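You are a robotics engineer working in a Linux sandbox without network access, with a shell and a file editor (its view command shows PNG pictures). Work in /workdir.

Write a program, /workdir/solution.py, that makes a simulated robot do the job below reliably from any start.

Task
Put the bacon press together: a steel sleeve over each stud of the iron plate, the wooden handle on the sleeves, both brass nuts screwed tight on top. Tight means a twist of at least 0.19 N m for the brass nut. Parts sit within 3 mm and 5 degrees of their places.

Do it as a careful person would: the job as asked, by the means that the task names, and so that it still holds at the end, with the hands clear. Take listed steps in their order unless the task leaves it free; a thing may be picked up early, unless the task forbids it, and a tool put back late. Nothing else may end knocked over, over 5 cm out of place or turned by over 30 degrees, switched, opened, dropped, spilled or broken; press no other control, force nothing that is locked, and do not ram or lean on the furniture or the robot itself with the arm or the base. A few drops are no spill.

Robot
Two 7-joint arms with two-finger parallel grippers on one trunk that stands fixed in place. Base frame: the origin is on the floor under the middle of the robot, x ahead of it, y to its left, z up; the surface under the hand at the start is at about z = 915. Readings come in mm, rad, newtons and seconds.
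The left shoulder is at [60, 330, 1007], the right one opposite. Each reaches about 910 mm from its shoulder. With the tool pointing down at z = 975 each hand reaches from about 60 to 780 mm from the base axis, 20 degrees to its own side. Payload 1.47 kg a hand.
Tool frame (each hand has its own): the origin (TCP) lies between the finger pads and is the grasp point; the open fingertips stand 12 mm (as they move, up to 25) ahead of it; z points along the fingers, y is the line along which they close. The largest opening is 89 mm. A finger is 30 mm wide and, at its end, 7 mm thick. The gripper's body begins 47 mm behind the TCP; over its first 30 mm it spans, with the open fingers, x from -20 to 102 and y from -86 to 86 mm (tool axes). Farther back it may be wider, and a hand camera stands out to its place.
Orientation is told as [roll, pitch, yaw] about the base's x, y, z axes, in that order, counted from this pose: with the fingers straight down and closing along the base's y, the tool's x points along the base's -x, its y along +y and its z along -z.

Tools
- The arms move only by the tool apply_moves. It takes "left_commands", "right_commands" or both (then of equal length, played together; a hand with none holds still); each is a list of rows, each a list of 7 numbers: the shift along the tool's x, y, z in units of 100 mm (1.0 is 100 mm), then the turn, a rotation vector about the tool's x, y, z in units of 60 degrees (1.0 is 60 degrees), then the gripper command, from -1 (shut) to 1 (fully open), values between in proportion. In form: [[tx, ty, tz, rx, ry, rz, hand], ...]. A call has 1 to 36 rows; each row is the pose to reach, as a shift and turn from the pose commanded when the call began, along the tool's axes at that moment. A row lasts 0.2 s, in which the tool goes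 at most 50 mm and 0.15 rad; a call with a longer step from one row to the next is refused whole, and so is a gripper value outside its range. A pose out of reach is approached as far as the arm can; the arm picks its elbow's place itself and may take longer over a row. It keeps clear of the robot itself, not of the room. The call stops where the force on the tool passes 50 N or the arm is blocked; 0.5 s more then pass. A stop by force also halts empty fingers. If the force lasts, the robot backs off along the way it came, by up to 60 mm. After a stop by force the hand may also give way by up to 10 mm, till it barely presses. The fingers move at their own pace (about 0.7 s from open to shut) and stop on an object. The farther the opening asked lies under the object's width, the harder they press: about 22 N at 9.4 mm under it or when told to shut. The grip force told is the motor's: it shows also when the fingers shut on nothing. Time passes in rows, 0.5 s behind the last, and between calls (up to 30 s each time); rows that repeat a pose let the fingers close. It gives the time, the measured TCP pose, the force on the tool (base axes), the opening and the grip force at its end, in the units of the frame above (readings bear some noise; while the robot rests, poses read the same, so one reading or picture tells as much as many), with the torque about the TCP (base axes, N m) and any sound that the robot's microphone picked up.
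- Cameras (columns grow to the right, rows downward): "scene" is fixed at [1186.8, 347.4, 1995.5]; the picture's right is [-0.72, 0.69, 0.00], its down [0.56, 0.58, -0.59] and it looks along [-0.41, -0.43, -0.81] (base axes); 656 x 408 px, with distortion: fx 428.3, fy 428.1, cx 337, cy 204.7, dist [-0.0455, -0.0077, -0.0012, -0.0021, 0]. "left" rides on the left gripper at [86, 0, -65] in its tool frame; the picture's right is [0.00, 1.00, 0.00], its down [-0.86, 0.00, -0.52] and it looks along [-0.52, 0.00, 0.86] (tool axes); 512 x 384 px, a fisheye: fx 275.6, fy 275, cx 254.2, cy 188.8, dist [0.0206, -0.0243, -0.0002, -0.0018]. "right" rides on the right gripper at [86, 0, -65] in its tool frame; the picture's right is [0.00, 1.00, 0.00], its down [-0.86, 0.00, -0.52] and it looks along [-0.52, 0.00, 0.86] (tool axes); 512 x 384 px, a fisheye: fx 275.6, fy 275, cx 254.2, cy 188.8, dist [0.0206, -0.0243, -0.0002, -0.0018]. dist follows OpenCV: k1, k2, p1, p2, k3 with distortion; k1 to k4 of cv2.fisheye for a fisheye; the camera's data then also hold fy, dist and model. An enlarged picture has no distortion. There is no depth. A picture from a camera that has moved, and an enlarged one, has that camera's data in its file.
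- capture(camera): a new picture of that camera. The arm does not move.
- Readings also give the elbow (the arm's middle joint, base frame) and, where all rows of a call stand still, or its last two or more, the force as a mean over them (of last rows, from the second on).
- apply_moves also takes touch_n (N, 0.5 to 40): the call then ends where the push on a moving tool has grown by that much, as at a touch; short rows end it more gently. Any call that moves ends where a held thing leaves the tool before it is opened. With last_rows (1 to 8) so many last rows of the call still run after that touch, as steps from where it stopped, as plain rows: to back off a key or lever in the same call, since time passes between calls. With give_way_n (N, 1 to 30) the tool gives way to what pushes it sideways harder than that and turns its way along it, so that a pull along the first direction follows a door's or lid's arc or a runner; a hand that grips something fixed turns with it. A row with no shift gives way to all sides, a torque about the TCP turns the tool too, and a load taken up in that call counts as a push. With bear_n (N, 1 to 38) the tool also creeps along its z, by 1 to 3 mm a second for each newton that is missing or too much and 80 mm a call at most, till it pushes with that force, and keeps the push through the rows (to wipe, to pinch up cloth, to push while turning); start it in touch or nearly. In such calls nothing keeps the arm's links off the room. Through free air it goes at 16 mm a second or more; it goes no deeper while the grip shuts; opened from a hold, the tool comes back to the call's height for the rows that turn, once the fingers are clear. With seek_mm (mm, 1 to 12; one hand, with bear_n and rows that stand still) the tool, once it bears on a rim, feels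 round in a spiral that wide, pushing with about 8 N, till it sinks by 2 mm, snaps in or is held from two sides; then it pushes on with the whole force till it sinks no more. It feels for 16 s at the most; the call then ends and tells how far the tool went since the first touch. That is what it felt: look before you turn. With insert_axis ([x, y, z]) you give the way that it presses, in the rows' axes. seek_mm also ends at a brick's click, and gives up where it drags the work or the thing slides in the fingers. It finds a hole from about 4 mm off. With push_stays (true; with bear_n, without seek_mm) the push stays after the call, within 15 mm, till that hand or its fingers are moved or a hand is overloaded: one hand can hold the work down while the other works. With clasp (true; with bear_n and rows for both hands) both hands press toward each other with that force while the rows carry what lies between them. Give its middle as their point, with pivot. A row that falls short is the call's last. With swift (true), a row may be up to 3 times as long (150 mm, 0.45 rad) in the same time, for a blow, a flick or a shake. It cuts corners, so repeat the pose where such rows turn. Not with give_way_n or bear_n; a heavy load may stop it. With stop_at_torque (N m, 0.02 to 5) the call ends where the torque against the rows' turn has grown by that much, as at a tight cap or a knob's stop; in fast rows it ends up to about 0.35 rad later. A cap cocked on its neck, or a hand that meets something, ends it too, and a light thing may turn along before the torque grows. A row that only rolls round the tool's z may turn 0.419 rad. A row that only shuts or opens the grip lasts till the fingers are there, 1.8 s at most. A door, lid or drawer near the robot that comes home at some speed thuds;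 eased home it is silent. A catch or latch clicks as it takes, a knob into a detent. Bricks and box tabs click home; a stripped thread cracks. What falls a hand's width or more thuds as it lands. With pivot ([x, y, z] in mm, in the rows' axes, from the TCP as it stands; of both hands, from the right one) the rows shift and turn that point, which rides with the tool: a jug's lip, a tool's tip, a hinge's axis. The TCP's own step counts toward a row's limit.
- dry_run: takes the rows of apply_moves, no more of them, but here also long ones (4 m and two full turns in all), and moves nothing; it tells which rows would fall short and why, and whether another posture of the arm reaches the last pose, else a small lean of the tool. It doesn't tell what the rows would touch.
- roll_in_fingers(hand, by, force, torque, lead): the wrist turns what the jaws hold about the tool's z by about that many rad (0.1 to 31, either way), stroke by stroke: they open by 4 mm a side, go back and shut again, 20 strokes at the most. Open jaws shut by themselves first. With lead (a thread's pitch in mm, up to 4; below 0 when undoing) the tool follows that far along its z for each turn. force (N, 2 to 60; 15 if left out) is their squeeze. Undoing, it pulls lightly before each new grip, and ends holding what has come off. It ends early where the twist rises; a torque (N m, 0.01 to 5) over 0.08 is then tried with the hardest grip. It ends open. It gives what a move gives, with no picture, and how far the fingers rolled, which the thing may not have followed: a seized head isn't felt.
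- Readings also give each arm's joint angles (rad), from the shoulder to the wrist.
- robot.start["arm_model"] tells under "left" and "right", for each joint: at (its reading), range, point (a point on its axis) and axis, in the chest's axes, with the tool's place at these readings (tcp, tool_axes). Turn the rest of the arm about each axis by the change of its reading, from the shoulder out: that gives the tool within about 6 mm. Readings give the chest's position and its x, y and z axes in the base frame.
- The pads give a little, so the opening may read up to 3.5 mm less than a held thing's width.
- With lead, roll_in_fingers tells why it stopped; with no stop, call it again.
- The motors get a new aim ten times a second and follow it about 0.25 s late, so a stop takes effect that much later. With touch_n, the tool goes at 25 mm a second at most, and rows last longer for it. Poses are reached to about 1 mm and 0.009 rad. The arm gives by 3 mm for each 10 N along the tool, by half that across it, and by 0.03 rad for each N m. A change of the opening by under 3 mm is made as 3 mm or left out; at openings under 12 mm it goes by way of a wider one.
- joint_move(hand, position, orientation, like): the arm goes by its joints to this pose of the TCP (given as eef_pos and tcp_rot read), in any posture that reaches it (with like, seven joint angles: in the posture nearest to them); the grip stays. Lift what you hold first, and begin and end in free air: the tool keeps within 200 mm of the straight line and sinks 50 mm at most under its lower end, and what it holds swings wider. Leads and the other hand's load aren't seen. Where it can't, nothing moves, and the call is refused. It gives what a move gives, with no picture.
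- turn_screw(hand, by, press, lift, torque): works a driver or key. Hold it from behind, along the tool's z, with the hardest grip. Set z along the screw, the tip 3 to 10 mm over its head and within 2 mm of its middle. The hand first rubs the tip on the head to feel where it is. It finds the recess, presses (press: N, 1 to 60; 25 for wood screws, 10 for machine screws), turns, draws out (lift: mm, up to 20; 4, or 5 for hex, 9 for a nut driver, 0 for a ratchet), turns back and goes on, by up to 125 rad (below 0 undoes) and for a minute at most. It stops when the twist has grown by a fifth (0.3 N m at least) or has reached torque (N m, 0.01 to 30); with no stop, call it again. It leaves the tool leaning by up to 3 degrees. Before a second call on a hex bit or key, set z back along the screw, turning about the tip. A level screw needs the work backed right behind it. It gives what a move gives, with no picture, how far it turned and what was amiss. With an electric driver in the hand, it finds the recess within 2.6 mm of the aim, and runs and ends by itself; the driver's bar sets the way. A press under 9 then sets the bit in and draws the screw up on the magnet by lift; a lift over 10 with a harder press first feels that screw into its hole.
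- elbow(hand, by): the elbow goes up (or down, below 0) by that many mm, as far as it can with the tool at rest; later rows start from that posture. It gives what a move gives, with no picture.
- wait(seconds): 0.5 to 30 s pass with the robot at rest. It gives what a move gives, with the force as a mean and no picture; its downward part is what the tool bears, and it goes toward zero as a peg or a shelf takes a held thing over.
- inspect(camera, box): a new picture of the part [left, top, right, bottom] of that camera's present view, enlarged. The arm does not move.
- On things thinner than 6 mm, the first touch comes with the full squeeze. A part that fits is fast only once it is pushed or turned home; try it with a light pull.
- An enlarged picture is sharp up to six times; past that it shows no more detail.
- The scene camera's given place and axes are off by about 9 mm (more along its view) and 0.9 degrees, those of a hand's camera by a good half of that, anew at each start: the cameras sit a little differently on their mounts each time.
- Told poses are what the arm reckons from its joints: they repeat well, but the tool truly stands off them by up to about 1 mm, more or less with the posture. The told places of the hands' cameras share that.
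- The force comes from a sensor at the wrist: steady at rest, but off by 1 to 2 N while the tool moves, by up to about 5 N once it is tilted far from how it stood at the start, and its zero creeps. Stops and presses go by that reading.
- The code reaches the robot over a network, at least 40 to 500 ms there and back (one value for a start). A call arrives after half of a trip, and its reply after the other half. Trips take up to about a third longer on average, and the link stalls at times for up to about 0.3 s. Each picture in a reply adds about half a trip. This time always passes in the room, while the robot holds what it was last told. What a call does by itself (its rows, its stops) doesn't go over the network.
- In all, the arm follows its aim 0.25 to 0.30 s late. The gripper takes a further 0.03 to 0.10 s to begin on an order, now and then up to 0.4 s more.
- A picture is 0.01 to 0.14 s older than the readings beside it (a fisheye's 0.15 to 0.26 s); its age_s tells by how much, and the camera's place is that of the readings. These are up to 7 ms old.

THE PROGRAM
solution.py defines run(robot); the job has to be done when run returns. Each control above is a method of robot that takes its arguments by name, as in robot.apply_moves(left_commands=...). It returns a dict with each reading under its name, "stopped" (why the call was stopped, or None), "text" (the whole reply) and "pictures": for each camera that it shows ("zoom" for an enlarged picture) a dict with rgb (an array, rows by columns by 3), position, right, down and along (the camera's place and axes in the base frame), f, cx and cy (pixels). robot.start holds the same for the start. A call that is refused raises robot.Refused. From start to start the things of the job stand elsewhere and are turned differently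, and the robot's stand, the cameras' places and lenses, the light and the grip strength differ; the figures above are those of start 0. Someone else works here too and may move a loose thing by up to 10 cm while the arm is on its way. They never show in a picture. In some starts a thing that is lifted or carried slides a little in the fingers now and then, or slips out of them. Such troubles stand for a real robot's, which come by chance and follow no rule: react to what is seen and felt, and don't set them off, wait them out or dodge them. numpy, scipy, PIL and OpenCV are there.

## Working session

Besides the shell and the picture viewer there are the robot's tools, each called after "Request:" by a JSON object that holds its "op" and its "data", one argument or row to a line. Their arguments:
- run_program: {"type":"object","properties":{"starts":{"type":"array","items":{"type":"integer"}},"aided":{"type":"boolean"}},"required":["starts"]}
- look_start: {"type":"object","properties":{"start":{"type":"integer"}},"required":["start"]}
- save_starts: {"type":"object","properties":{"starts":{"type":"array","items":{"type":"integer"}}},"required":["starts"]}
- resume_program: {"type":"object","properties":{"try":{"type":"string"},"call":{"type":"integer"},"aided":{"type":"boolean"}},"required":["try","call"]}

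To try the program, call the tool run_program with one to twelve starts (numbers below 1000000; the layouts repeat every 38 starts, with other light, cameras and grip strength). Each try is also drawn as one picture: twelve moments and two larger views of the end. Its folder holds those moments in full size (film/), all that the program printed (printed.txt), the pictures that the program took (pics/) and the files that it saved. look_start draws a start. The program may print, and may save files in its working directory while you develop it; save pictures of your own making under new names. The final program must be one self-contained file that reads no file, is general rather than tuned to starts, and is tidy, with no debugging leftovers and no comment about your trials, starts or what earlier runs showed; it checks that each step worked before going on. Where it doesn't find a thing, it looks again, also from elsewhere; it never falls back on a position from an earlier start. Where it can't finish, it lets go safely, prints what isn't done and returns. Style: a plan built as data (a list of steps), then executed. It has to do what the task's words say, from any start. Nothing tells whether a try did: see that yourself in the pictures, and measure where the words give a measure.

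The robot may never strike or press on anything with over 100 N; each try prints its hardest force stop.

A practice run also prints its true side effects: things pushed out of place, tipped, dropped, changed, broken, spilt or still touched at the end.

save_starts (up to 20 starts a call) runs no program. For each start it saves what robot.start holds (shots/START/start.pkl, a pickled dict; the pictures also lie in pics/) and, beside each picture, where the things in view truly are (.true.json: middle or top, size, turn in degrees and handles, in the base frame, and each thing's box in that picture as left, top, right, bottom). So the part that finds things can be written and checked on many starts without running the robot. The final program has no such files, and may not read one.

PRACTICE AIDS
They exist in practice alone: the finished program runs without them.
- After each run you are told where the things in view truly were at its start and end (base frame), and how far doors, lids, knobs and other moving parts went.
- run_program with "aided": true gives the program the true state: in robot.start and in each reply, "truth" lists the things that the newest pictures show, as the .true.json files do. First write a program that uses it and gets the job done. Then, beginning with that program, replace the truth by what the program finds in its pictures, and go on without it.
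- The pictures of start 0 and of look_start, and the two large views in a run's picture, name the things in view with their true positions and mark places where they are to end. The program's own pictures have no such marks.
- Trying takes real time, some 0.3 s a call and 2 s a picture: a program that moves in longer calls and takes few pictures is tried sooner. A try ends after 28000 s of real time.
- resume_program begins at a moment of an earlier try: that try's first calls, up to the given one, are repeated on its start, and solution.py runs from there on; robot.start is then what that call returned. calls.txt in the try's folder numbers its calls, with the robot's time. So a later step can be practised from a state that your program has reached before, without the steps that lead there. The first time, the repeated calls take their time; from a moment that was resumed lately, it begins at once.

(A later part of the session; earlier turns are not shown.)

```bash
cd /workdir && cat src/d_job.py | tail -n +421; cat dev/build.py
```

```text
            try:
                self.let_go()
            except (Mishap, self.robot.Refused) as trouble:
                print(f"letting go: {trouble}")
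        return False


def bundle(sightings, guess):
    """A camera's offset on its mount, the place of a point of known height that it saw, and each view's miss."""
    def misses(values):
        point = guess + values[6:]
        return np.ravel([(view.correct(values[:6]).project(point) - pixel) / view.scale(point)
                         for view, pixel in sightings])

    def residuals(values):
        return np.r_[misses(values) / 0.2, values / [4.0, 4.0, 8.0, 0.007, 0.007, 0.007, 30.0, 30.0, 0.5]]

    values = least_squares(residuals, np.zeros(9), x_scale=[1, 1, 1, 0.01, 0.01, 0.01, 1, 1, 1]).x
    return values[:6], guess + values[6:], misses(values)


TRIES = 6
PLAN = [
    ("calibrate the left camera", Job.calibrate, "left"),
    ("calibrate the right camera", Job.calibrate, "right"),
    ("find the plate and the parts", Job.survey),
    ("put a sleeve over the first stud", Job.fit, SLEEVE, 1),
    ("put a sleeve over the second stud", Job.fit, SLEEVE, 2),
    ("put the handle on the sleeves", Job.fit, HANDLE, 1),
    ("put the first nut on", Job.fit, NUT, 1),
    ("put the second nut on", Job.fit, NUT, 2),
    ("screw the first nut tight", Job.tighten, 0),
    ("screw the second nut tight", Job.tighten, 1),
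]


def run(robot):
    job, undone = Job(robot), list(PLAN)
    while undone and job.attempt(*undone[0]):
        undone.pop(0)
    job.attempt("take the hands clear", Job.clear)
    if undone:
        print("Not done: " + "; ".join(step[0] for step in undone))
    else:
        print("The press is assembled and both nuts are tight.")
import sys
src=''.join(open('/workdir/src/'+f).read() for f in('a_base.py','b_see.py','c_hand.py','d_job.py'))
if 'final' in sys.argv:
    src=''.join(l for l in src.splitlines(True) if not l.rstrip().endswith('#D'))
else:
    src+='''

import time as _time
_T0=_time.time(); _LOG=[None]
np.set_printoptions(precision=2,suppress=True,linewidth=200,legacy='1.25')
def note(*a):
    if _LOG[0] is None: _LOG[0]=open('log.txt','w')
    print('%4d'%(_time.time()-_T0),*[round(x,2) if isinstance(x,float) else x for x in a],file=_LOG[0],flush=True)
_print=print
def print(*a,**k):
    _print(*a,**k)
    if not k: note('PRINT',*a)
_TRUTH=[]
def truth(thing):
    T=[t for t in _TRUTH if thing.kind.name in t['name']]
    if not T: return ''
    t=min(T,key=lambda t:np.linalg.norm(np.array(t['centre'])-thing.centre))
    return 'TRUE',thing.centre-t['centre'],t['tilt'],t['yaw']
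import pickle as _pickle, sys as _sys
_REC=[None]; _COUNT=[0]
class _Spy:
    def __init__(s,r): s._r=r; s.start=r.start; s.Refused=r.Refused
    def __getattr__(s,n):
        def call(**k):
            r=getattr(s._r,n)(**k)
            if r.get('truth'): _TRUTH[:]=r['truth']
            if n in('capture','inspect'):
                for p in r['pictures'].values(): p['number']=_COUNT[0]
                _COUNT[0]+=1
            for l in r['text'].splitlines():
                if 'sound' in l or 'thud' in l or 'crack' in l or 'click' in l: note('HEARD',l[:200])
            return r
        return call
_fit=View.fit
def _spyfit(s,thing,freedoms,coarse=0.6):
    out=_fit(s,thing,freedoms,coarse)
    if 'model' not in s.lens or thing.kind is PLATE:
        if _REC[0] is None: _REC[0]=open('fits.pkl','wb')
        _pickle.dump(dict(n=s.lens.get('number'),by=_sys._getframe(1).f_code.co_name,place=s.place,axes=s.axes,kind=thing.kind.name,guess=(thing.centre,thing.axes),out=(out.centre,out.axes,out.score,out.support),truth=list(_TRUTH)),_REC[0]); _REC[0].flush()
    return out
View.fit=_spyfit
_run=run
def run(robot):
    cv2.setNumThreads(1)
    _run(_Spy(robot))
    note('cpu',_time.process_time())
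'''
    for f in sys.argv[1:]: src+='\n'+open(f).read()
open('/workdir/solution.py','w').write(src)
```

Request:
{"op": "run_program", "data": {
  "starts": [0,8,3,13],
  "aided": true
}}

```text
start 0: the program ran to its end; ended at 968 s after 238 calls; force stops 0; side effects: none; picture: runs/019_start0/film.png
truly, at the start (base frame, mm): cast iron press plate middle [560.0, 4.0, 954.0], turned -75.0 degrees; steel sleeve middle [611.0, -143.0, 933.0], turned -43.0 degrees; steel sleeve middle [552.0, 309.0, 933.0], turned -112.0 degrees; wooden press handle middle [430.0, 188.0, 924.0], turned -55.0 degrees; brass nut middle [422.0, 1.0, 922.0], turned -161.0 degrees; brass nut middle [557.0, -210.0, 922.0], turned 96.0 degrees
truly, at the end (base frame, mm): cast iron press plate middle [562.0, 6.0, 954.0], turned -77.0 degrees; steel sleeve middle [572.0, -37.0, 944.0], turned -37.0 degrees; steel sleeve middle [552.0, 51.0, 944.0], turned -139.0 degrees; wooden press handle middle [562.0, 6.0, 971.0], turned -78.0 degrees; brass nut middle [552.0, 50.0, 987.0], turned 161.0 degrees; brass nut middle [572.0, -37.0, 987.0], turned 84.0 degrees
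screw the first nut tight: the nut does not come tight
The press is assembled and both nuts are tight.

start 8: the program ran to its end; ended at 379 s after 217 calls; force stops 0; side effects: none; picture: runs/019_start8/film.png
truly, at the start (base frame, mm): cast iron press plate middle [643.0, -7.0, 954.0], turned -102.0 degrees; steel sleeve middle [701.0, 223.0, 933.0], turned -39.0 degrees; steel sleeve middle [532.0, -26.0, 933.0], turned 92.0 degrees; wooden press handle middle [523.0, 97.0, 924.0], turned -78.0 degrees; brass nut middle [647.0, -206.0, 922.0], turned -113.0 degrees; brass nut middle [567.0, -173.0, 922.0], turned -23.0 degrees
truly, at the end (base frame, mm): cast iron press plate middle [643.0, -7.0, 954.0], turned -102.0 degrees; steel sleeve middle [652.0, 36.0, 944.0], turned -56.0 degrees; steel sleeve middle [634.0, -52.0, 944.0], turned 95.0 degrees; wooden press handle middle [644.0, -8.0, 971.0], turned -102.0 degrees; brass nut middle [653.0, 37.0, 993.0], turned -94.0 degrees; brass nut middle [634.0, -51.0, 993.0], turned -14.0 degrees
screw the first nut tight: the left arm fell short of a pose
screw the first nut tight: the left arm fell short of a pose
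screw the first nut tight: the left arm fell short of a pose
screw the first nut tight: the left arm fell short of a pose
screw the first nut tight: the left arm fell short of a pose
screw the first nut tight: the left arm fell short of a pose
Not done: screw the first nut tight; screw the second nut tight

start 3: the program ran to its end; ended at 738 s after 213 calls; force stops 0; side effects: none; picture: runs/019_start3/film.png
truly, at the start (base frame, mm): cast iron press plate middle [590.0, -43.0, 954.0], turned -89.0 degrees; steel sleeve middle [483.0, -140.0, 933.0], turned -106.0 degrees; steel sleeve middle [470.0, -65.0, 933.0], turned 173.0 degrees; wooden press handle middle [607.0, 188.0, 924.0], turned -98.0 degrees; brass nut middle [615.0, -217.0, 922.0], turned 100.0 degrees; brass nut middle [495.0, -273.0, 922.0], turned -88.0 degrees
truly, at the end (base frame, mm): cast iron press plate middle [589.0, -44.0, 954.0], turned -89.0 degrees; steel sleeve middle [589.0, -89.0, 944.0], turned -105.0 degrees; steel sleeve middle [589.0, 1.0, 944.0], turned -175.0 degrees; wooden press handle middle [588.0, -44.0, 971.0], turned -89.0 degrees; brass nut middle [590.0, -89.0, 987.0], turned 83.0 degrees; brass nut middle [588.0, 1.0, 987.0], turned -93.0 degrees
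put the handle on the sleeves: the handle slipped out of the left hand
The press is assembled and both nuts are tight.

start 13: the program ran to its end; ended at 314 s after 192 calls; force stops 0; side effects: none; picture: runs/019_start13/film.png
truly, at the start (base frame, mm): cast iron press plate middle [527.0, -44.0, 954.0], turned -88.0 degrees; steel sleeve middle [491.0, 266.0, 933.0], turned 167.0 degrees; steel sleeve middle [623.0, 64.0, 933.0], turned -61.0 degrees; wooden press handle middle [495.0, 129.0, 924.0], turned -99.0 degrees; brass nut middle [568.0, 101.0, 922.0], turned -169.0 degrees; brass nut middle [627.0, -201.0, 922.0], turned -57.0 degrees
truly, at the end (base frame, mm): cast iron press plate middle [527.0, -44.0, 954.0], turned -88.0 degrees; steel sleeve middle [526.0, 1.0, 944.0], turned 138.0 degrees; steel sleeve middle [401.0, -3.0, 933.0], turned -82.0 degrees; wooden press handle middle [495.0, 129.0, 924.0], turned -99.0 degrees; brass nut middle [568.0, 101.0, 922.0], turned -169.0 degrees; brass nut middle [627.0, -201.0, 922.0], turned -57.0 degrees
truly, parts that move: cutlery drawer slides from 0 (shut) to 480 (open) mm: 0 at the start, 0 to 0 on the way, 0 at the end
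put a sleeve over the first stud: the sleeve slipped out of the left hand
put a sleeve over the second stud: the left arm fell short of a pose
put a sleeve over the second stud: the left arm fell short of a pose
put a sleeve over the second stud: the left arm fell short of a pose
put a sleeve over the second stud: the left arm fell short of a pose
put a sleeve over the second stud: the left arm fell short of a pose
put a sleeve over the second stud: the left arm fell short of a pose
take the hands clear: the left arm fell short of a pose
take the hands clear: the left arm fell short of a pose
take the hands clear: the left arm fell short of a pose
take the hands clear: the left arm fell short of a pose
take the hands clear: the left arm fell short of a pose
take the hands clear: the left arm fell short of a pose
Not done: put a sleeve over the second stud; put the handle on the sleeves; put the first nut on; put the second nut on; screw the first nut tight; screw the second nut tight
```

```bash
cd /workdir; grep -v '   mv' runs/019_start0/log.txt | cut -c1-260
```

```text
   0 == calibrate the left camera
   7   plate [561.14   2.04 919.  ] 2.13 1.8
  11   found handle [433.42 184.83 920.51] 2.08 1.64 True ('TRUE', array([ 3.42, -3.17, -3.49]), 0, -55.0)
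  13   found nut [427.66  -5.04 913.82] 2.25 1.53 True ('TRUE', array([ 5.66, -6.04, -8.18]), 0, -161.0)
  18   specks [(array([552., 303.]), 1.24, 0.82, True), (array([357., 329.]), 0.8, -0.13, False), (array([633., -66.]), 0.71, 0.01, False), (array([576.,  79.]), 0.57, -0.03, False), (array([357., 329.]), 0.8, -0.15, False), (array([434., 352.]), 0.56, -0.1, F
  24   found sleeve [550.79 303.62 935.79] 1.7 0.95 True ('TRUE', array([-1.21, -5.38,  2.79]), 0, -112.0)
  27   found sleeve [653.05 -80.51 910.97] 0.86 -0.01 False ('TRUE', array([ 42.05,  62.49, -22.03]), 0, -43.0)
  29   found sleeve [561.21  86.98 945.02] 0.46 -0.03 False ('TRUE', array([   9.21, -222.02,   12.02]), 0, -112.0)
  32   found sleeve [435.84 351.06 923.45] 0.78 -0.0 False ('TRUE', array([-116.16,   42.06,   -9.55]), 0, -112.0)
  35   found sleeve [359.01 335.45 905.16] 0.69 -0.01 False ('TRUE', array([-192.99,   26.45,  -27.84]), 0, -112.0)
  38   found sleeve [359.12 335.92 904.22] 0.69 -0.02 False ('TRUE', array([-192.88,   26.92,  -28.78]), 0, -112.0)
  81 calibrated left nut [422.97  -0.62 922.48] [ 4.1  -1.85 -3.74] [-0.18 -0.5  -0.06] 8 0.07 mount [ 86.41   0.26 -64.39] bias [-0.02 -1.58  0.  ]
  81 == calibrate the right camera
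  96   plate [556.46   2.73 919.  ] 2.48 2.15
 101   found handle [428.33 189.11 921.32] 2.26 1.86 True ('TRUE', array([-1.67,  1.11, -2.68]), 0, -55.0)
 104   found nut [421.19   3.67 917.16] 2.14 1.37 True ('TRUE', array([-0.81,  2.67, -4.84]), 0, -161.0)
 106   found nut [ 555.87 -211.02  918.35] 2.13 1.48 True ('TRUE', array([-1.13, -1.02, -3.65]), 0, 96.0)
 110   specks [(array([598., -60.]), 0.99, -0.1, False), (array([494.,  54.]), 0.62, 0.05, False), (array([493.,  51.]), 0.62, 0.02, False), (array([ 300., -431.]), 0.64, 0.27, False), (array([ 312., -300.]), 0.5, -0.17, False)]
 120   found sleeve [ 301.14 -427.47  926.71] 0.87 0.3 False ('TRUE', array([-309.86, -284.47,   -6.29]), 0, -43.0)
 123   found sleeve [501.91  60.15 918.  ] 0.73 -0.14 False ('TRUE', array([-109.09,  203.15,  -15.  ]), 0, -43.0)
 126   found sleeve [506.45  70.01 912.34] 0.54 -0.02 False ('TRUE', array([-104.55,  213.01,  -20.66]), 0, -43.0)
 130   found sleeve [608.69 -55.9  927.56] 0.87 0.03 False ('TRUE', array([-2.31, 87.1 , -5.44]), 0, -43.0)
 182 calibrated right nut [422.     1.18 922.31] [-0.54  1.78  1.17] [-0.17  0.13 -0.25] 8 0.11 mount [ 86.49   0.24 -64.29] bias [-0.04  0.48  0.  ]
 182 == find the plate and the parts
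 199   plate [561.14  -0.61 919.  ] 2.2 1.91
 202   found handle [430.73 185.81 923.84] 1.95 1.49 True ('TRUE', array([ 0.73, -2.19, -0.16]), 0, -55.0)
 205   found nut [424.85  -4.52 917.4 ] 2.25 1.56 True ('TRUE', array([ 2.85, -5.52, -4.6 ]), 0, -161.0)
 209   specks [(array([551., 305.]), 1.26, 0.99, True), (array([355., 330.]), 0.74, -0.09, False), (array([572.,  81.]), 0.65, -0.02, False), (array([509., -97.]), 0.51, -0.06, False), (array([551., 305.]), 1.26, 0.99, True), (array([354., 331.]), 0.72, -0.09,
 216   found sleeve [546.76 303.89 940.25] 1.61 0.84 True ('TRUE', array([-5.24, -5.11,  7.25]), 0, -112.0)
 219   found sleeve [556.68  86.94 951.13] 0.54 0.07 False ('TRUE', array([   4.68, -222.06,   18.13]), 0, -112.0)
 223   found sleeve [582.72  78.95 923.02] 0.42 -0.01 False ('TRUE', array([-28.28, 221.95,  -9.98]), 0, -43.0)
 226   found sleeve [355.74 328.51 934.08] 0.73 -0.03 False ('TRUE', array([-196.26,   19.51,    1.08]), 0, -112.0)
 229   found sleeve [358.08 337.07 915.08] 0.75 0.02 False ('TRUE', array([-193.92,   28.07,  -17.92]), 0, -112.0)
 249   specks [(array([602., -58.]), 1.05, -0.01, False), (array([496.,  50.]), 0.65, 0.04, False), (array([496.,  53.]), 0.68, 0.02, False), (array([603., -58.]), 1.08, -0.01, False)]
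 256   found sleeve [513.04  72.98 902.94] 0.77 -0.02 False ('TRUE', array([-97.96, 215.98, -30.06]), 0, -43.0)
 260   found sleeve [501.28  56.31 924.15] 0.75 -0.03 False ('TRUE', array([-109.72,  199.31,   -8.85]), 0, -43.0)
 263   found sleeve [597.62 -48.03 943.14] 0.83 0.01 False ('TRUE', array([-13.38,  94.97,  10.14]), 0, -43.0)
 267   found sleeve [621.63 -50.74 919.09] 0.86 0.01 False ('TRUE', array([ 10.63,  92.26, -13.91]), 0, -43.0)
 284   found nut [ 557.64 -216.13  920.18] 2.17 1.45 True ('TRUE', array([ 0.64, -6.13, -1.82]), 0, 96.0)
 288   specks [(array([ 612., -147.]), 1.02, 0.53, True), (array([543., -69.]), 0.54, -0.12, False), (array([609., -54.]), 0.6, 0.01, False), (array([507.,  70.]), 0.7, -0.04, False), (array([510.,  50.]), 0.75, -0.1, False), (array([ 612., -145.]), 1.19, 0.82
 294   found sleeve [ 607.81 -135.33  942.17] 1.67 1.01 True ('TRUE', array([-3.19,  7.67,  9.17]), 0, -43.0)
 294 survey [('plate', array([561.14,  -0.61, 919.  ]), 2.2, True), ('handle', array([430.67, 185.81, 924.  ]), 1.95, True), ('nut', array([422.95,  -1.52, 922.5 ]), 2.25, True), ('sleeve', array([552.56, 306.47, 933.  ]), 1.61, True), ('nut', array([ 557.06, 
 294 == put a sleeve over the first stud
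 294 choose sleeve cost 0.3 right [ 611.92 -145.    933.  ] hd -165 lean 0.0 -> [572.15 -44.25 944.  ] -156
 308  hover [ 613.39 -141.43  937.02] 1.86 1.14 ('TRUE', array([2.39, 1.57, 4.02]), 0, -43.0)
 321  gripped [-0.92  0.33  0.  ] 1.72 0.99 in hand [-1.7   0.22 23.01]
 332  stud [-1.61  5.5   0.  ] 2.08 1.69
 332  spacing 0.0
 335  hold [-0.07 -0.   -0.  ] 1.85 1.72
 345  over [ 0.16 -0.2   3.29]
 365  seat depth [ 0.06 -0.3   0.09]
 372  confirm [0.37 0.12 0.  ] 1.28 0.47 ('TRUE', array([-1.09,  0.37,  0.  ]), 0, -35.0)
 372 == put a sleeve over the second stud
 372 choose sleeve cost 0.7 left [552.56 306.47 933.  ] hd -210 lean 0.0 -> [550.12  43.02 944.  ] 124
 384  hover [555.42 305.56 937.72] 1.58 0.96 ('TRUE', array([ 3.42, -3.44,  4.72]), 0, -112.0)
 395  gripped [-1.13  0.27 -0.01] 1.9 1.26 in hand [-1.09  0.24 23.38]
 408  stud [-0.93  4.23  0.  ] 1.8 1.27
 408  spacing 0.0
 410  hold [-0.01  0.04 -0.  ] 1.41 1.9
 410  slid [-0.32 -0.03  0.33] [-0.   0.4  0. ] 1.44 ('TRUE', array([ 0.29, -1.  ,  0.05]), 0, -138.0)
 418  over [-0.13 -0.2   3.58]
 437  seat depth [0.27 0.2  0.08]
 444  confirm [0.12 0.3  0.  ] 0.95 0.32 ('TRUE', array([ 0.32, -0.44,  0.  ]), 0, -137.0)
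 444 == put the handle on the sleeves
 444 choose handle cost 0.6 left [430.67 185.81 924.  ] hd -235 lean 0.0 -> [561.14  -0.61 971.  ] 104
 449  hover [430.75 187.47 923.44] 2.13 1.82 ('TRUE', array([ 0.75, -0.53, -0.56]), 0, -55.0)
 461  gripped [ 0.53 -0.23  0.  ] 1.59 0.98 in hand [ 0.42  0.36 19.36]
 471  stud [-0.78  4.44  0.  ] 1.32 0.76
 473  stud [0.13 4.11 0.  ] 1.79 1.46
 473  spacing 90.55
 475  hold [-0.1   0.02 -0.  ] 1.62 1.59
 478  over [0.37 0.05 3.54]
 490  seat depth [ 0.17 -1.05  0.44]
 497  confirm [ 0.18 -0.67  0.  ] 1.37 0.7 ('TRUE', array([ 1.  , -1.01,  0.  ]), 0, -76.0)
 497 == put the first nut on
 498 choose nut cost 0.3 right [422.95  -1.52 922.5 ] hd -150 lean 0.0 -> [550.12  43.02 993.  ] -156
 507  hover [421.99   1.32 921.8 ] 2.09 1.44 ('TRUE', array([-0.01,  0.32, -0.2 ]), 0, -161.0)
 518  gripped [-0.42 -0.07 -0.  ] 2.19 1.64 in hand [-0.11  0.35 20.93]
 526  stud [-1.94  5.19  0.  ] 1.96 1.52
 526  spacing 0.0
 528  hold [-0.07  0.02 -0.  ] 2.2 2.19
 531  over [ 0.3  -0.16  4.58]
 542  seat depth [-0.2  -0.66  0.48]
 548  confirm [ 0.03 -0.1   0.  ] 2.16 1.42 ('TRUE', array([-0.79,  0.1 ,  0.  ]), 0, -168.0)
 548 == put the second nut on
 548 choose nut cost 0.4 right [ 557.06 -213.3   922.5 ] hd -150 lean 0.0 -> [572.15 -44.25 993.  ] -136
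 552  hover [ 556.13 -209.34  922.37] 2.17 1.77 ('TRUE', array([-0.87,  0.66,  0.37]), 0, 96.0)
 562  gripped [-0.12  0.12  0.  ] 2.22 1.75 in hand [-0.52  0.36 20.28]
 571  stud [-1.07  5.41  0.  ] 2.18 1.8
 571  spacing 0.0
 573  hold [ 0.03 -0.   -0.  ] 2.09 2.22
 576  over [-0.08  0.2   3.63]
 583  seat depth [ 0.02 -0.3   0.53]
 588  confirm [-0.34 -0.11  0.  ] 2.47 2.06 ('TRUE', array([-0.26,  0.06,  0.  ]), 0, 111.0)
 588 == screw the first nut tight
 595  nut [548.99  46.44 993.94] 1.57 1.05 ('TRUE', array([ 0.99, -1.56,  0.94]), 0, -168.0)
 662  roll 12.0 [ 1.59  0.97 -2.6 ] [-0.006, -0.009, -0.208] 12.01 5 None
 747  roll 12.0 [ 0.39  0.47 -1.9 ] [0.005, -0.011, 0.356] 12.01 5 None
 906  roll 24.0 [ 2.19  1.67 -3.4 ] [0.003, -0.003, 1.14] 15.97 8 None
 955  roll -3.0 [3.49 3.97 0.3 ] [0.005, -0.002, -2.162] -3.0 3 None
1064  roll 12.0 [2.89 4.07 0.9 ] [-0.009, 0.007, 1.564] 12.01 7 None
1069 PRINT screw the first nut tight: the nut does not come tight
1079   plate [563.18   2.51 919.  ] 1.9 1.33
1079 survey [('plate', array([563.18,   2.51, 919.  ]), 1.9, True)] filled [('nut', 0), ('sleeve', 0), ('nut', 1), ('handle', 0), ('sleeve', 1)]
1086  nut [552.04  48.68 987.7 ] 1.74 1.21 ('TRUE', array([ 1.04, -1.32,  0.7 ]), 0, 165.0)
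1201  roll 12.0 [ 0.84  1.24 -0.7 ] [0.002, -0.002, 2.925] 12.01 8 None
1252  roll 12.0 [1.14 0.74 0.3 ] [0.0, 0.003, -0.147] 6.21 4 the twist at the wrist rose to the torque asked for
1266  nut [552.23  49.08 988.04] 1.75 1.21 ('TRUE', array([ 0.23, -0.92,  1.04]), 0, 160.0)
1266 == screw the second nut tight
1275  nut [571.44 -36.56 992.99] 1.76 1.35 ('TRUE', array([ 0.44,  0.44, -0.01]), 0, 109.0)
1343  roll 12.0 [-0.37 -0.46 -1.3 ] [-0.005, -0.018, 1.337] 12.01 5 None
1421  roll 12.0 [-0.97 -0.16 -2.7 ] [-0.009, 0.011, 1.901] 12.01 5 None
1539  roll 24.0 [-0.37 -1.36 -1.5 ] [-0.007, 0.007, 2.215] 16.42 8 None
1576  roll -3.0 [ 0.13 -1.06  0.3 ] [0.001, 0.0, -1.079] -3.0 3 None
1716  roll 12.0 [ 0.63 -0.96 -1.8 ] [-0.007, -0.007, -1.08] 6.75 8 the twist at the wrist rose to the torque asked for
1725  nut [571.73 -36.8  986.89] 2.02 1.56 ('TRUE', array([-0.27,  0.2 , -0.11]), 0, 84.0)
1725 == take the hands clear
1729 PRINT The press is assembled and both nuts are tight.
1729 cpu 40.57
```

```bash
cd /workdir && grep -n 'screw the first' runs/019_start8/log.txt | head -3; awk '/== screw the first/{f=1} f' runs/019_start8/log.txt | head -40 | cut -c1-260; echo; grep -v '   mv' runs/019_start13/log.txt | cut -c1-260 | head -120
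```

```text
189: 589 == screw the first nut tight
195: 599 PRINT screw the first nut tight: the left arm fell short of a pose
205: 617 PRINT screw the first nut tight: the left arm fell short of a pose
 589 == screw the first nut tight
 592    mv r 17 {} [ 251.45 -422.05 1171.9 ] w 43.6 F [ 0.1 -0.3 -0.1] T [ 0.05  0.01 -0.01] None
 596    mv l 14 {} [ 607.9   74.  1048.2] w 43.6 F [-0.1 -0.4  0. ] T [ 0.06 -0.01  0.  ] None
 597  nut [653.83  36.8  992.99] 1.78 1.24 ('TRUE', array([ 0.83, -0.2 , -0.01]), 0, -94.0)
 598    mv l 3 {} [ 634.8   53.5 1040.7] w 43.6 F [-0.2 -0.1 -0.1] T [ 0.03 -0.02  0.  ] None
 599    mv l 2 {} [ 634.6   53.2 1040.8] w 43.6 F [-0.2 -0.4 -0.1] T [ 0.06 -0.02  0.  ] None
 599 PRINT screw the first nut tight: the left arm fell short of a pose
 600    mv l 5 {} [ 634.6   53.2 1040.8] w 46.8 F [ 0.  -0.2  0. ] T [0.04 0.01 0.  ] None
 601    mv r 5 {} [ 251.85 -421.45 1171.9 ] w 46.8 F [ 0.1 -0.5 -0.7] T [0.09 0.02 0.  ] None
 606    mv l 20 {} [ 390.   190.3 1189.8] w 0.0 F [ 0.1 -0.1  0. ] T [ 0.03  0.02 -0.01] None
 608   plate [640.18  -7.23 919.  ] 1.87 1.28
 608 survey [('plate', array([640.18,  -7.23, 919.  ]), 1.87, True)] filled [('sleeve', 0), ('nut', 0), ('nut', 1), ('handle', 0), ('sleeve', 1)]
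 613    mv l 20 {} [ 604.8   76.1 1050. ] w 44.0 F [ 0.  -0.1  0.4] T [0.02 0.   0.01] None
 615  nut [654.18  37.11 993.21] 1.86 1.25 ('TRUE', array([1.18, 0.11, 0.21]), 0, -94.0)
 617    mv l 3 {} [ 634.6   53.1 1040.4] w 44.0 F [-0.2 -0.1 -0.2] T [ 0.03 -0.02  0.  ] None
 617    mv l 2 {} [ 634.3   52.8 1040.6] w 44.0 F [-0.2 -0.3 -0.1] T [ 0.05 -0.01  0.  ] None
 617 PRINT screw the first nut tight: the left arm fell short of a pose
 619    mv l 5 {} [ 634.4   52.8 1040.6] w 44.0 F [-0.1 -0.3 -0.2] T [0.04 0.   0.  ] None
 620    mv r 5 {} [ 251.95 -421.55 1172.  ] w 46.8 F [ 0.  -0.4 -0.2] T [ 0.05 -0.01  0.  ] None
 625    mv l 20 {} [ 390.6  190.  1189.2] w 0.0 F [ 0.1 -0.3 -0.1] T [0.06 0.03 0.  ] None
 627   plate [642.79  -7.63 919.  ] 1.94 1.43
 627 survey [('plate', array([642.79,  -7.63, 919.  ]), 1.94, True)] filled [('sleeve', 0), ('nut', 0), ('nut', 1), ('handle', 0), ('sleeve', 1)]
 631    mv l 20 {} [ 606.4   75.1 1048.3] w 43.6 F [0.1 0.  0. ] T [0.   0.02 0.  ] None
 633  nut [654.18  36.73 993.57] 1.75 1.15 ('TRUE', array([ 1.18, -0.27,  0.57]), 0, -94.0)
 634    mv l 3 {} [ 635.1   52.9 1040.3] w 43.6 F [-0.4 -0.3  0.3] T [ 0.05 -0.03 -0.01] None
 635    mv l 2 {} [ 635.6   52.8 1040.1] w 43.6 F [ 0.  -0.4  0. ] T [0.06 0.02 0.  ] None
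 635 PRINT screw the first nut tight: the left arm fell short of a pose
 637    mv l 5 {} [ 635.8   53.1 1039.9] w 46.8 F [-0.1 -0.3 -0.1] T [0.04 0.   0.  ] None
 638    mv r 5 {} [ 251.95 -421.65 1172.  ] w 46.8 F [ 0.3 -0.2 -0.2] T [ 0.05  0.05 -0.01] None
 643    mv l 20 {} [ 388.6  189.6 1189.2] w 0.0 F [ 0.2 -0.2  0. ] T [0.03 0.04 0.01] None
 645   plate [641.79  -7.17 919.  ] 1.91 1.31
 645 survey [('plate', array([641.79,  -7.17, 919.  ]), 1.91, True)] filled [('sleeve', 0), ('nut', 0), ('nut', 1), ('handle', 0), ('sleeve', 1)]
 650    mv l 20 {} [ 604.3   75.9 1049.3] w 44.0 F [ 0.  -0.2  0. ] T [0.02 0.02 0.  ] None
 651  nut [654.21  37.34 993.27] 1.94 1.34 ('TRUE', array([1.21, 0.34, 0.27]), 0, -94.0)
 653    mv l 3 {} [ 634.    52.5 1039.8] w 44.0 F [-0.4 -0.7  0. ] T [ 0.09 -0.05  0.  ] None
 654    mv l 2 {} [ 634.3   53.2 1040.5] w 44.0 F [-0.3 -0.4  0.1] T [ 0.06 -0.03  0.  ] None
 654 PRINT screw the first nut tight: the left arm fell short of a pose
 656    mv l 5 {} [ 635.    51.9 1040.3] w 47.2 F [-0.3 -0.3  0.1] T [ 0.05 -0.03  0.  ] None
 658    mv r 5 {} [ 251.95 -421.65 1172.  ] w 46.8 F [ 0.1 -0.4 -0.6] T [0.07 0.03 0.  ] None
 663    mv l 20 {} [ 389.   190.3 1189.6] w 0.0 F [-0.3 -0.1 -0.1] T [ 0.02 -0.03  0.  ] None

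   0 == calibrate the left camera
   7   plate [533.65 -43.82 919.  ] 2.21 1.78
  11   found handle [494.46 134.55 931.28] 1.89 1.37 True ('TRUE', array([-0.54,  5.55,  7.28]), 0, -99.0)
  13   found nut [569.28 106.77 929.09] 1.83 1.17 True ('TRUE', array([1.28, 5.77, 7.09]), 0, -169.0)
  18   specks [(array([494., 274.]), 1.34, 0.94, True), (array([307., 292.]), 1.0, -0.09, False), (array([630.,  67.]), 1.0, 0.54, True), (array([505.,  -8.]), 0.51, -0.02, False), (array([599., 324.]), 0.62, -0.08, False), (array([344., 315.]), 0.65, -0.07, F
  23   found sleeve [487.09 271.34 945.62] 1.75 1.13 True ('TRUE', array([-3.91,  5.34, 12.62]), 0, 167.0)
  25   found sleeve [616.33  72.76 947.08] 1.28 0.6 True ('TRUE', array([-6.67,  8.76, 14.08]), 0, -61.0)
  67 calibrated left sleeve [490.78 268.25 933.06] [-2.3  -0.95  7.42] [ 0.49 -0.4   0.31] 8 0.12 mount [ 86.37   0.2  -64.57] bias [-0.79  1.59  0.  ]
  67 == calibrate the right camera
  87   plate [523.15 -54.6  919.  ] 2.09 1.4
  91   found handle [500.93 127.1  908.41] 2.1 1.43 True ('TRUE', array([  5.93,  -1.9 , -15.59]), 0, -99.0)
  94   found nut [574.2   96.91 908.46] 2.12 1.5 True ('TRUE', array([  6.2 ,  -4.09, -13.54]), 0, -169.0)
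 103   specks [(array([475.,   2.]), 0.64, -0.11, False), (array([ 484., -133.]), 0.51, -0.19, False), (array([ 558., -123.]), 0.63, -0.12, False), (array([495.,  -7.]), 0.55, 0.01, False), (array([659.,  19.]), 0.68, -0.09, False), (array([615.,  47.]), 1.15,
 111   found sleeve [626.43  56.83 922.08] 1.69 1.02 True ('TRUE', array([  3.43,  -7.17, -10.92]), 0, -61.0)
 114   found sleeve [ 410.08 -330.35  903.27] 0.33 0.1 False ('TRUE', array([-212.92, -394.35,  -29.73]), 0, -61.0)
 119   found sleeve [465.6  -93.14 953.16] 1.02 -0.0 False ('TRUE', array([-157.4 , -157.14,   20.16]), 0, -61.0)
 122   found sleeve [640.47  10.29 955.8 ] 0.19 -0.15 False ('TRUE', array([ 17.47, -53.71,  22.8 ]), 0, -61.0)
 124   found sleeve [ 268.68 -431.29  940.32] 0.99 -0.02 False ('TRUE', array([-354.32, -495.29,    7.32]), 0, -61.0)
 128   found sleeve [272.9  -51.39 917.51] 0.96 0.09 False ('TRUE', array([-350.1 , -115.39,  -15.49]), 0, -61.0)
 179 calibrated right nut [569.37  99.67 922.41] [ 1.8   6.42 -4.07] [ 0.42  0.28 -0.11] 8 0.15 mount [ 86.33  -0.02 -64.46] bias [ 0.65 -0.7   0.  ]
 179 == find the plate and the parts
 196   plate [526.7 -44.1 919. ] 2.34 1.97
 199   found handle [493.79 129.69 923.77] 1.83 1.32 True ('TRUE', array([-1.21,  0.69, -0.23]), 0, -99.0)
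 202   found nut [569.37 101.02 919.65] 1.79 1.16 True ('TRUE', array([ 1.37,  0.02, -2.35]), 0, -169.0)
 207   specks [(array([490., 267.]), 1.23, 0.76, True), (array([ 587., -128.]), 0.75, 0.02, False), (array([621.,  64.]), 1.11, 0.68, True), (array([299., 276.]), 0.55, -0.08, False), (array([ 485., -108.]), 0.73, -0.19, False), (array([555.,  32.]), 0.78, 0.0
 214   found sleeve [486.65 265.86 939.31] 1.67 1.04 True ('TRUE', array([-4.35, -0.14,  6.31]), 0, 167.0)
 217   found sleeve [623.48  63.85 930.89] 1.35 0.78 True ('TRUE', array([ 0.48, -0.15, -2.11]), 0, -61.0)
 250   found nut [ 626.83 -203.49  919.29] 2.18 1.58 True ('TRUE', array([-0.17, -2.49, -2.71]), 0, -57.0)
 250 survey [('plate', array([526.7, -44.1, 919. ]), 2.34, True), ('handle', array([493.66, 129.73, 924.  ]), 1.83, True), ('nut', array([567.06, 101.78, 922.5 ]), 1.79, True), ('sleeve', array([490.45, 267.51, 933.  ]), 1.67, True), ('sleeve', array([621.31, 
 250 == put a sleeve over the first stud
 251 choose sleeve cost 0.5 left [621.31  64.69 933.  ] hd -240 lean 0.0 -> [525.28   0.88 944.  ] 112
 259  hover [623.45  63.99 936.51] 1.47 0.8 ('TRUE', array([ 0.45, -0.01,  3.51]), 0, -61.0)
 272  gripped [ 0.25 -1.18 -0.  ] 1.61 0.99 in hand [ 0.25 -0.11 23.28]
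 275 PRINT put a sleeve over the first stud: the sleeve slipped out of the left hand
 290   plate [526.02 -44.34 919.  ] 2.36 2.01
 294   found handle [494.14 129.38 923.15] 1.8 1.29 True ('TRUE', array([-0.86,  0.38, -0.85]), 0, -99.0)
 297   found nut [568.54 101.34 921.12] 1.79 1.14 True ('TRUE', array([ 0.54,  0.34, -0.88]), 0, -169.0)
 300   specks [(array([490., 267.]), 1.23, 0.8, True), (array([ 586., -128.]), 0.71, 0.02, False), (array([299., 278.]), 0.59, -0.05, False), (array([544.,  40.]), 0.54, -0.05, False), (array([ 270., -158.]), 0.84, -0.08, False), (array([271.,  56.]), 0.73, -0
 305   found sleeve [486.07 265.46 940.54] 1.59 1.01 True ('TRUE', array([-4.93, -0.54,  7.54]), 0, 167.0)
 308   found sleeve [ 589.55 -131.22  925.46] 1.04 0.09 False ('TRUE', array([ -23.45, -248.22,    2.46]), 90, 122.0)
 311   found sleeve [308.87 282.49 940.98] 1.1 -0.05 False ('TRUE', array([-182.13,   16.49,    7.98]), 0, 167.0)
 314   found sleeve [ 271.1  -148.37  932.42] 0.96 0.08 False ('TRUE', array([-341.9 , -265.37,    9.42]), 90, 122.0)
 317   found sleeve [272.43  65.43 940.4 ] 0.7 -0.02 False ('TRUE', array([-218.57, -200.57,    7.4 ]), 0, 167.0)
 320   found sleeve [510.26 -10.59 946.72] 0.4 -0.0 False ('TRUE', array([-102.74, -127.59,   23.72]), 90, 122.0)
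 323   found sleeve [ 564.97 -109.04  914.7 ] 0.56 0.03 False ('TRUE', array([ -48.03, -226.04,   -8.3 ]), 90, 122.0)
 340   specks [(array([489.,  18.]), 0.66, -0.05, False), (array([ 479., -119.]), 0.71, -0.18, False), (array([500.,  -6.]), 0.54, -0.07, False), (array([ 526., -115.]), 0.58, 0.15, False), (array([ 268., -473.]), 0.84, -0.04, False), (array([481., -79.]), 0.7
 347   found sleeve [ 408.71 -324.38  916.51] 0.37 0.13 False ('TRUE', array([-204.29, -441.38,   -6.49]), 90, 122.0)
 350   found sleeve [ 516.98 -114.44  953.32] 0.41 0.01 False ('TRUE', array([ -96.02, -231.44,   30.32]), 90, 122.0)
 353   found sleeve [ 539.89 -104.39  917.78] 0.36 -0.01 False ('TRUE', array([ -73.11, -221.39,   -5.22]), 90, 122.0)
 356   found sleeve [467.18 -83.89 957.29] 1.13 -0.04 False ('TRUE', array([-145.82, -200.89,   34.29]), 90, 122.0)
 359   found sleeve [ 268.32 -481.94  913.46] 1.02 0.07 False ('TRUE', array([-344.68, -598.94,   -9.54]), 90, 122.0)
 361   found sleeve [496.22  33.87 893.63] 0.93 -0.02 False ('TRUE', array([-116.78,  -83.13,  -29.37]), 90, 122.0)
 364   found sleeve [543.85  35.69 893.53] 0.48 0.01 False ('TRUE', array([-69.15, -81.31, -29.47]), 90, 122.0)
 367   found sleeve [514.59 -76.38 946.53] 0.5 -0.02 False ('TRUE', array([ -98.41, -193.38,   23.53]), 90, 122.0)
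 383   found nut [ 626.38 -202.92  919.69] 2.24 1.61 True ('TRUE', array([-0.62, -1.92, -2.31]), 0, -57.0)
 387   specks [(array([ 491., -107.]), 0.77, 0.06, False), (array([ 557., -134.]), 1.06, -0.04, False), (array([487.,  38.]), 0.75, 0.02, False), (array([491., -96.]), 0.69, -0.1, False), (array([490., -49.]), 0.68, -0.16, False), (array([620., 117.]), 0.51, 0
 395   found sleeve [492.24 -92.89 940.29] 0.81 -0.03 False ('TRUE', array([-120.76, -209.89,   17.29]), 90, 122.0)
 398   found sleeve [488.5   34.87 940.05] 0.62 -0.01 False ('TRUE', array([-124.5 ,  -82.13,   17.05]), 90, 122.0)
 400   found sleeve [ 558.46 -153.56  910.47] 1.03 -0.08 False ('TRUE', array([ -54.54, -270.56,  -12.53]), 90, 122.0)
 403   found sleeve [597.11 312.49 909.49] 0.51 -0.05 False ('TRUE', array([106.11,  46.49, -23.51]), 0, 167.0)
 405   found sleeve [492.05 -95.98 937.82] 0.85 0.11 False ('TRUE', array([-120.95, -212.98,   14.82]), 90, 122.0)
 409   found sleeve [491.12 -34.2  953.53] 0.86 0.03 False ('TRUE', array([-121.88, -151.2 ,   30.53]), 90, 122.0)
 412   found sleeve [511.11  18.8  952.73] 0.41 0.01 False ('TRUE', array([-101.89,  -98.2 ,   29.73]), 90, 122.0)
 415   found sleeve [ 514.6  -104.95  932.24] 0.59 -0.0 False ('TRUE', array([ -98.4 , -221.95,    9.24]), 90, 122.0)
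 434   specks [(array([490.,  21.]), 0.87, -0.0, False), (array([612., 112.]), 0.81, 0.15, False), (array([578., 117.]), 0.79, 0.23, False), (array([556.,  22.]), 0.64, 0.05, False), (array([ 559., -123.]), 0.65, -0.01, False), (array([492.,  -1.]), 0.69, 0.0,
 440   found sleeve [568.34 112.29 912.46] 0.53 -0.02 False ('TRUE', array([-44.66,  -4.71, -10.54]), 90, 122.0)
 443   found sleeve [615.64 115.13 919.22] 1.68 0.82 False ('TRUE', array([ 2.64, -1.87, -3.78]), 90, 122.0)
 443 survey [('plate', array([526.02, -44.34, 919.  ]), 2.36, True), ('handle', array([493.64, 129.54, 924.  ]), 1.8, True), ('nut', array([567.43, 101.72, 922.5 ]), 1.79, True), ('sleeve', array([490.6, 267.4, 933. ]), 1.59, True), ('nut', array([ 625.09, -19
 443 choose sleeve cost 0.7 left [490.6 267.4 933. ] hd -180 lean 0.0 -> [524.55   0.64 944.  ] 152
 457  hover [493.06 268.87 936.29] 1.78 1.15 ('TRUE', array([2.06, 2.87, 3.29]), 0, 167.0)
 471  gripped [-0.4   0.04 -0.  ] 1.74 0.99 in hand [-0.69 -0.12 23.74]
 484  stud [0.55 2.5  0.  ] 1.98 1.62
 484  spacing 0.0
 487  hold [0.05 0.   0.  ] 1.68 1.74
 490  over [0.22 0.33 4.15]
 511  seat depth [ 0.22 -0.07  0.25]
 518  confirm [-0.01  0.11  0.  ] 1.33 0.68 ('TRUE', array([-0.91,  2.25,  0.  ]), 0, 138.0)
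 518 == put a sleeve over the second stud
 518 choose sleeve cost 18.3 left [613.69 110.97 924.  ] hd 31 lean -28.0 -> [400.   0. 933.] 120
 526  hover [612.41 118.01 923.45] 1.53 0.91 ('TRUE', array([-0.59,  1.01,  0.45]), 90, 122.0)
 564  set down [-0.4   0.24  4.07]
 575 PRINT put a sleeve over the second stud: the left arm fell short of a pose
 581 PRINT put a sleeve over the second stud: the left arm fell short of a pose
 586 PRINT put a sleeve over the second stud: the left arm fell short of a pose
 590 PRINT put a sleeve over the second stud: the left arm fell short of a pose
 596 PRINT put a sleeve over the second stud: the left arm fell short of a pose
 601 PRINT put a sleeve over the second stud: the left arm fell short of a pose
 604 == take the hands clear
 607 PRINT take the hands clear: the left arm fell short of a pose
 612 PRINT take the hands clear: the left arm fell short of a pose
 618 PRINT take the hands clear: the left arm fell short of a pose
 623 PRINT take the hands clear: the left arm fell short of a pose
 627 PRINT take the hands clear: the left arm fell short of a pose
 631 PRINT take the hands clear: the left arm fell short of a pose
 634 PRINT Not done: put a sleeve over the second stud; put the handle on the sleeves; put the first nut on; put the second nut on; screw the first nut tight; screw the second nut tight
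 634 cpu 54.67
```

```bash
cd /workdir && awk '/== put a sleeve over the second stud/{f=1} f' runs/019_start13/log.txt | head -50 | cut -c1-260; tail -30 runs/019_start13/calls.txt | cut -c1-300; ls runs/019_start13
```

```text
 518 == put a sleeve over the second stud
 518 choose sleeve cost 18.3 left [613.69 110.97 924.  ] hd 31 lean -28.0 -> [400.   0. 933.] 120
 523    mv l 18 {} [ 561.21   79.19 1040.3 ] w 36.5 F [-1.1  0.1  0.8] T [-0.03 -0.1  -0.05] None
 526  hover [612.41 118.01 923.45] 1.53 0.91 ('TRUE', array([-0.59,  1.01,  0.45]), 90, 122.0)
 529    mv l 4 {} [590.71 104.99 970.7 ] w 36.5 F [-1.1  0.1  0.2] T [-0.01 -0.13 -0.05] None
 533    mv l 12 {'touch_n': 4.0} [601.51 111.49 946.7 ] w 36.5 F [-1.4 -0.1  0.4] T [ 0.01 -0.15 -0.04] None
 537    mv l 5 {} [601.51 111.59 946.5 ] w 16.5 F [-1.4  0.1  0.8] T [-0.03 -0.12 -0.05] None
 541    mv l 7 {} [ 601.81  111.59 1037.9 ] w 16.5 F [-1.1  0.   0.1] T [-0.02 -0.11 -0.05] None
 550    mv l 17 {} [ 388.61   19.59 1036.1 ] w 16.5 F [ 0.9  2.4 -5.3] T [-0.73 -0.26 -0.26] None
 559    mv l 17 {'touch_n': 5.0} [388.71  19.29 959.1 ] w 16.5 F [ 0.8  3.  -5.1] T [-0.75 -0.26 -0.29] None
 564    mv l 22 {'touch_n': 3.5} [388.11  19.59 949.  ] w 16.5 F [ 1.3  2.6 -3.6] T [-0.73 -0.23 -0.32] stopped in row 15 (left hand): the force on the tool changed by as much as was asked; the commanded pose now lies on the row's line, as far along as the too
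 564  set down [-0.4   0.24  4.07]
 567    mv l 5 {} [388.11  19.59 949.  ] w 35.9 F [ 1.4  2.5 -4.7] T [-0.72 -0.22 -0.32] None
 571    mv l 11 {} [ 307.81  159.09 1034.9 ] w 35.9 F [ 0.8  2.9 -4.8] T [-0.77 -0.26 -0.28] None
 573    mv l 19 {} [ 330.71  167.39 1078.9 ] w 0.0 F [ 1.4  2.6 -4.2] T [-0.74  0.05 -0.2 ] None
 575    mv l 14 {} [ 330.11  166.79 1080.3 ] w 0.0 F [ 1.   2.3 -4.1] T [-0.7   0.01 -0.16] None
 575 PRINT put a sleeve over the second stud: the left arm fell short of a pose
 577    mv l 5 {} [ 330.11  166.79 1080.3 ] w 45.6 F [ 1.   2.3 -4.1] T [-0.69  0.01 -0.16] None
 578    mv r 5 {} [ 249.45 -419.4  1170.7 ] w 46.4 F [0.  0.2 0. ] T [-0.01 -0.01 -0.01] None
 580    mv l 14 {} [ 329.61  166.59 1080.6 ] w 0.0 F [ 1.4  2.  -4.4] T [-0.69  0.04 -0.19] None
 581    mv l 14 {} [ 328.71  165.69 1080.3 ] w 0.0 F [ 1.2  2.5 -4.2] T [-0.72  0.02 -0.17] None
 581 PRINT put a sleeve over the second stud: the left arm fell short of a pose
 583    mv l 5 {} [ 328.61  165.69 1080.4 ] w 45.9 F [ 1.1  1.9 -4.3] T [-0.66  0.02 -0.16] None
 584    mv r 5 {} [ 249.45 -419.3  1170.7 ] w 46.4 F [0.1 0.3 0.1] T [-0.02  0.   -0.01] None
 585    mv l 14 {} [ 327.91  164.69 1081.6 ] w 0.0 F [ 1.3  2.  -4.2] T [-0.67  0.04 -0.19] None
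 586    mv l 14 {} [ 327.31  164.09 1081.8 ] w 0.0 F [ 1.1  2.1 -3.9] T [-0.66  0.02 -0.16] None
 586 PRINT put a sleeve over the second stud: the left arm fell short of a pose
 587    mv l 5 {} [ 327.31  164.09 1081.8 ] w 45.6 F [ 1.1  2.2 -4. ] T [-0.67  0.02 -0.16] None
 589    mv r 5 {} [ 249.45 -419.4  1170.7 ] w 46.4 F [0.2 0.2 0.2] T [-0.01  0.02  0.  ] None
 589    mv l 14 {} [ 326.41  163.49 1082.9 ] w 0.0 F [ 1.1  1.9 -4. ] T [-0.63  0.03 -0.16] None
 590    mv l 14 {} [ 325.51  163.59 1083.1 ] w 0.0 F [ 1.3  2.4 -3.8] T [-0.66  0.04 -0.17] None
 590 PRINT put a sleeve over the second stud: the left arm fell short of a pose
 592    mv l 5 {} [ 326.01  163.59 1083.  ] w 45.6 F [ 1.2  2.6 -3.6] T [-0.67  0.04 -0.17] None
 594    mv r 5 {} [ 249.45 -419.4  1170.7 ] w 46.4 F [0.1 0.1 0.1] T [0.   0.02 0.  ] None
 595    mv l 14 {} [ 324.71  162.69 1083.6 ] w 0.0 F [ 1.1  2.1 -4.2] T [-0.67  0.02 -0.16] None
 596    mv l 14 {} [ 324.71  162.69 1083.6 ] w 0.0 F [ 1.1  2.1 -4.2] T [-0.67  0.01 -0.15] None
 596 PRINT put a sleeve over the second stud: the left arm fell short of a pose
 598    mv l 5 {} [ 324.01  162.09 1083.4 ] w 45.9 F [ 1.5  2.1 -3.8] T [-0.63  0.06 -0.2 ] None
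 599    mv r 5 {} [ 249.45 -419.4  1170.7 ] w 46.4 F [-0.1  0.2  0.3] T [-0.02 -0.03  0.  ] None
 600    mv l 14 {} [ 324.01  162.09 1084.9 ] w 0.0 F [ 1.3  2.  -3.8] T [-0.62  0.04 -0.17] None
 601    mv l 14 {} [ 322.31  162.09 1084.8 ] w 0.0 F [ 1.1  1.8 -3.8] T [-0.6   0.03 -0.14] None
 601 PRINT put a sleeve over the second stud: the left arm fell short of a pose
 603    mv l 5 {} [ 322.31  161.99 1084.8 ] w 45.9 F [ 1.1  1.8 -3.8] T [-0.59  0.03 -0.15] None
 604    mv r 5 {} [ 249.45 -419.4  1170.7 ] w 46.4 F [-0.1  0.3  0.2] T [-0.04 -0.02 -0.01] None
 604 == take the hands clear
 605    mv l 9 {} [ 318.81  171.89 1088.7 ] w 45.9 F [ 1.1  2.2 -3.7] T [-0.63  0.03 -0.15] None
 607    mv l 8 {} [ 314.71  179.59 1091.4 ] w 45.9 F [ 1.   1.8 -3.8] T [-0.58  0.01 -0.13] None
 607 PRINT take the hands clear: the left arm fell short of a pose
 608    mv l 5 {} [ 314.61  179.49 1091.4 ] w 45.9 F [ 1.   1.8 -3.7] T [-0.57  0.02 -0.13] None
 609    mv r 5 {} [ 249.45 -419.4  1170.7 ] w 46.4 F [-0.1  0.3  0.2] T [-0.03 -0.02 -0.01] None
163 275.7 s apply_moves
164 277.3 s apply_moves
165 278.8 s apply_moves
166 279.6 s apply_moves
167 281.7 s apply_moves
168 283.4 s apply_moves
169 284.3 s apply_moves
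170 285.2 s apply_moves
171 286.9 s apply_moves
172 288.5 s apply_moves
173 289.4 s apply_moves
174 290.3 s apply_moves
175 292.0 s apply_moves
176 293.7 s apply_moves
177 294.5 s apply_moves
178 295.4 s apply_moves
179 297.1 s apply_moves
180 298.8 s apply_moves
181 299.7 s apply_moves
182 300.5 s apply_moves
183 302.2 s apply_moves
184 303.9 s apply_moves
185 304.8 s apply_moves
186 305.7 s apply_moves
187 307.4 s apply_moves
188 309.0 s apply_moves
189 309.9 s apply_moves
190 310.8 s apply_moves
191 312.5 s apply_moves
192 314.2 s apply_moves
calls.txt
film
film.png
fits.pkl
log.txt
pics
printed.txt
solution.py
```

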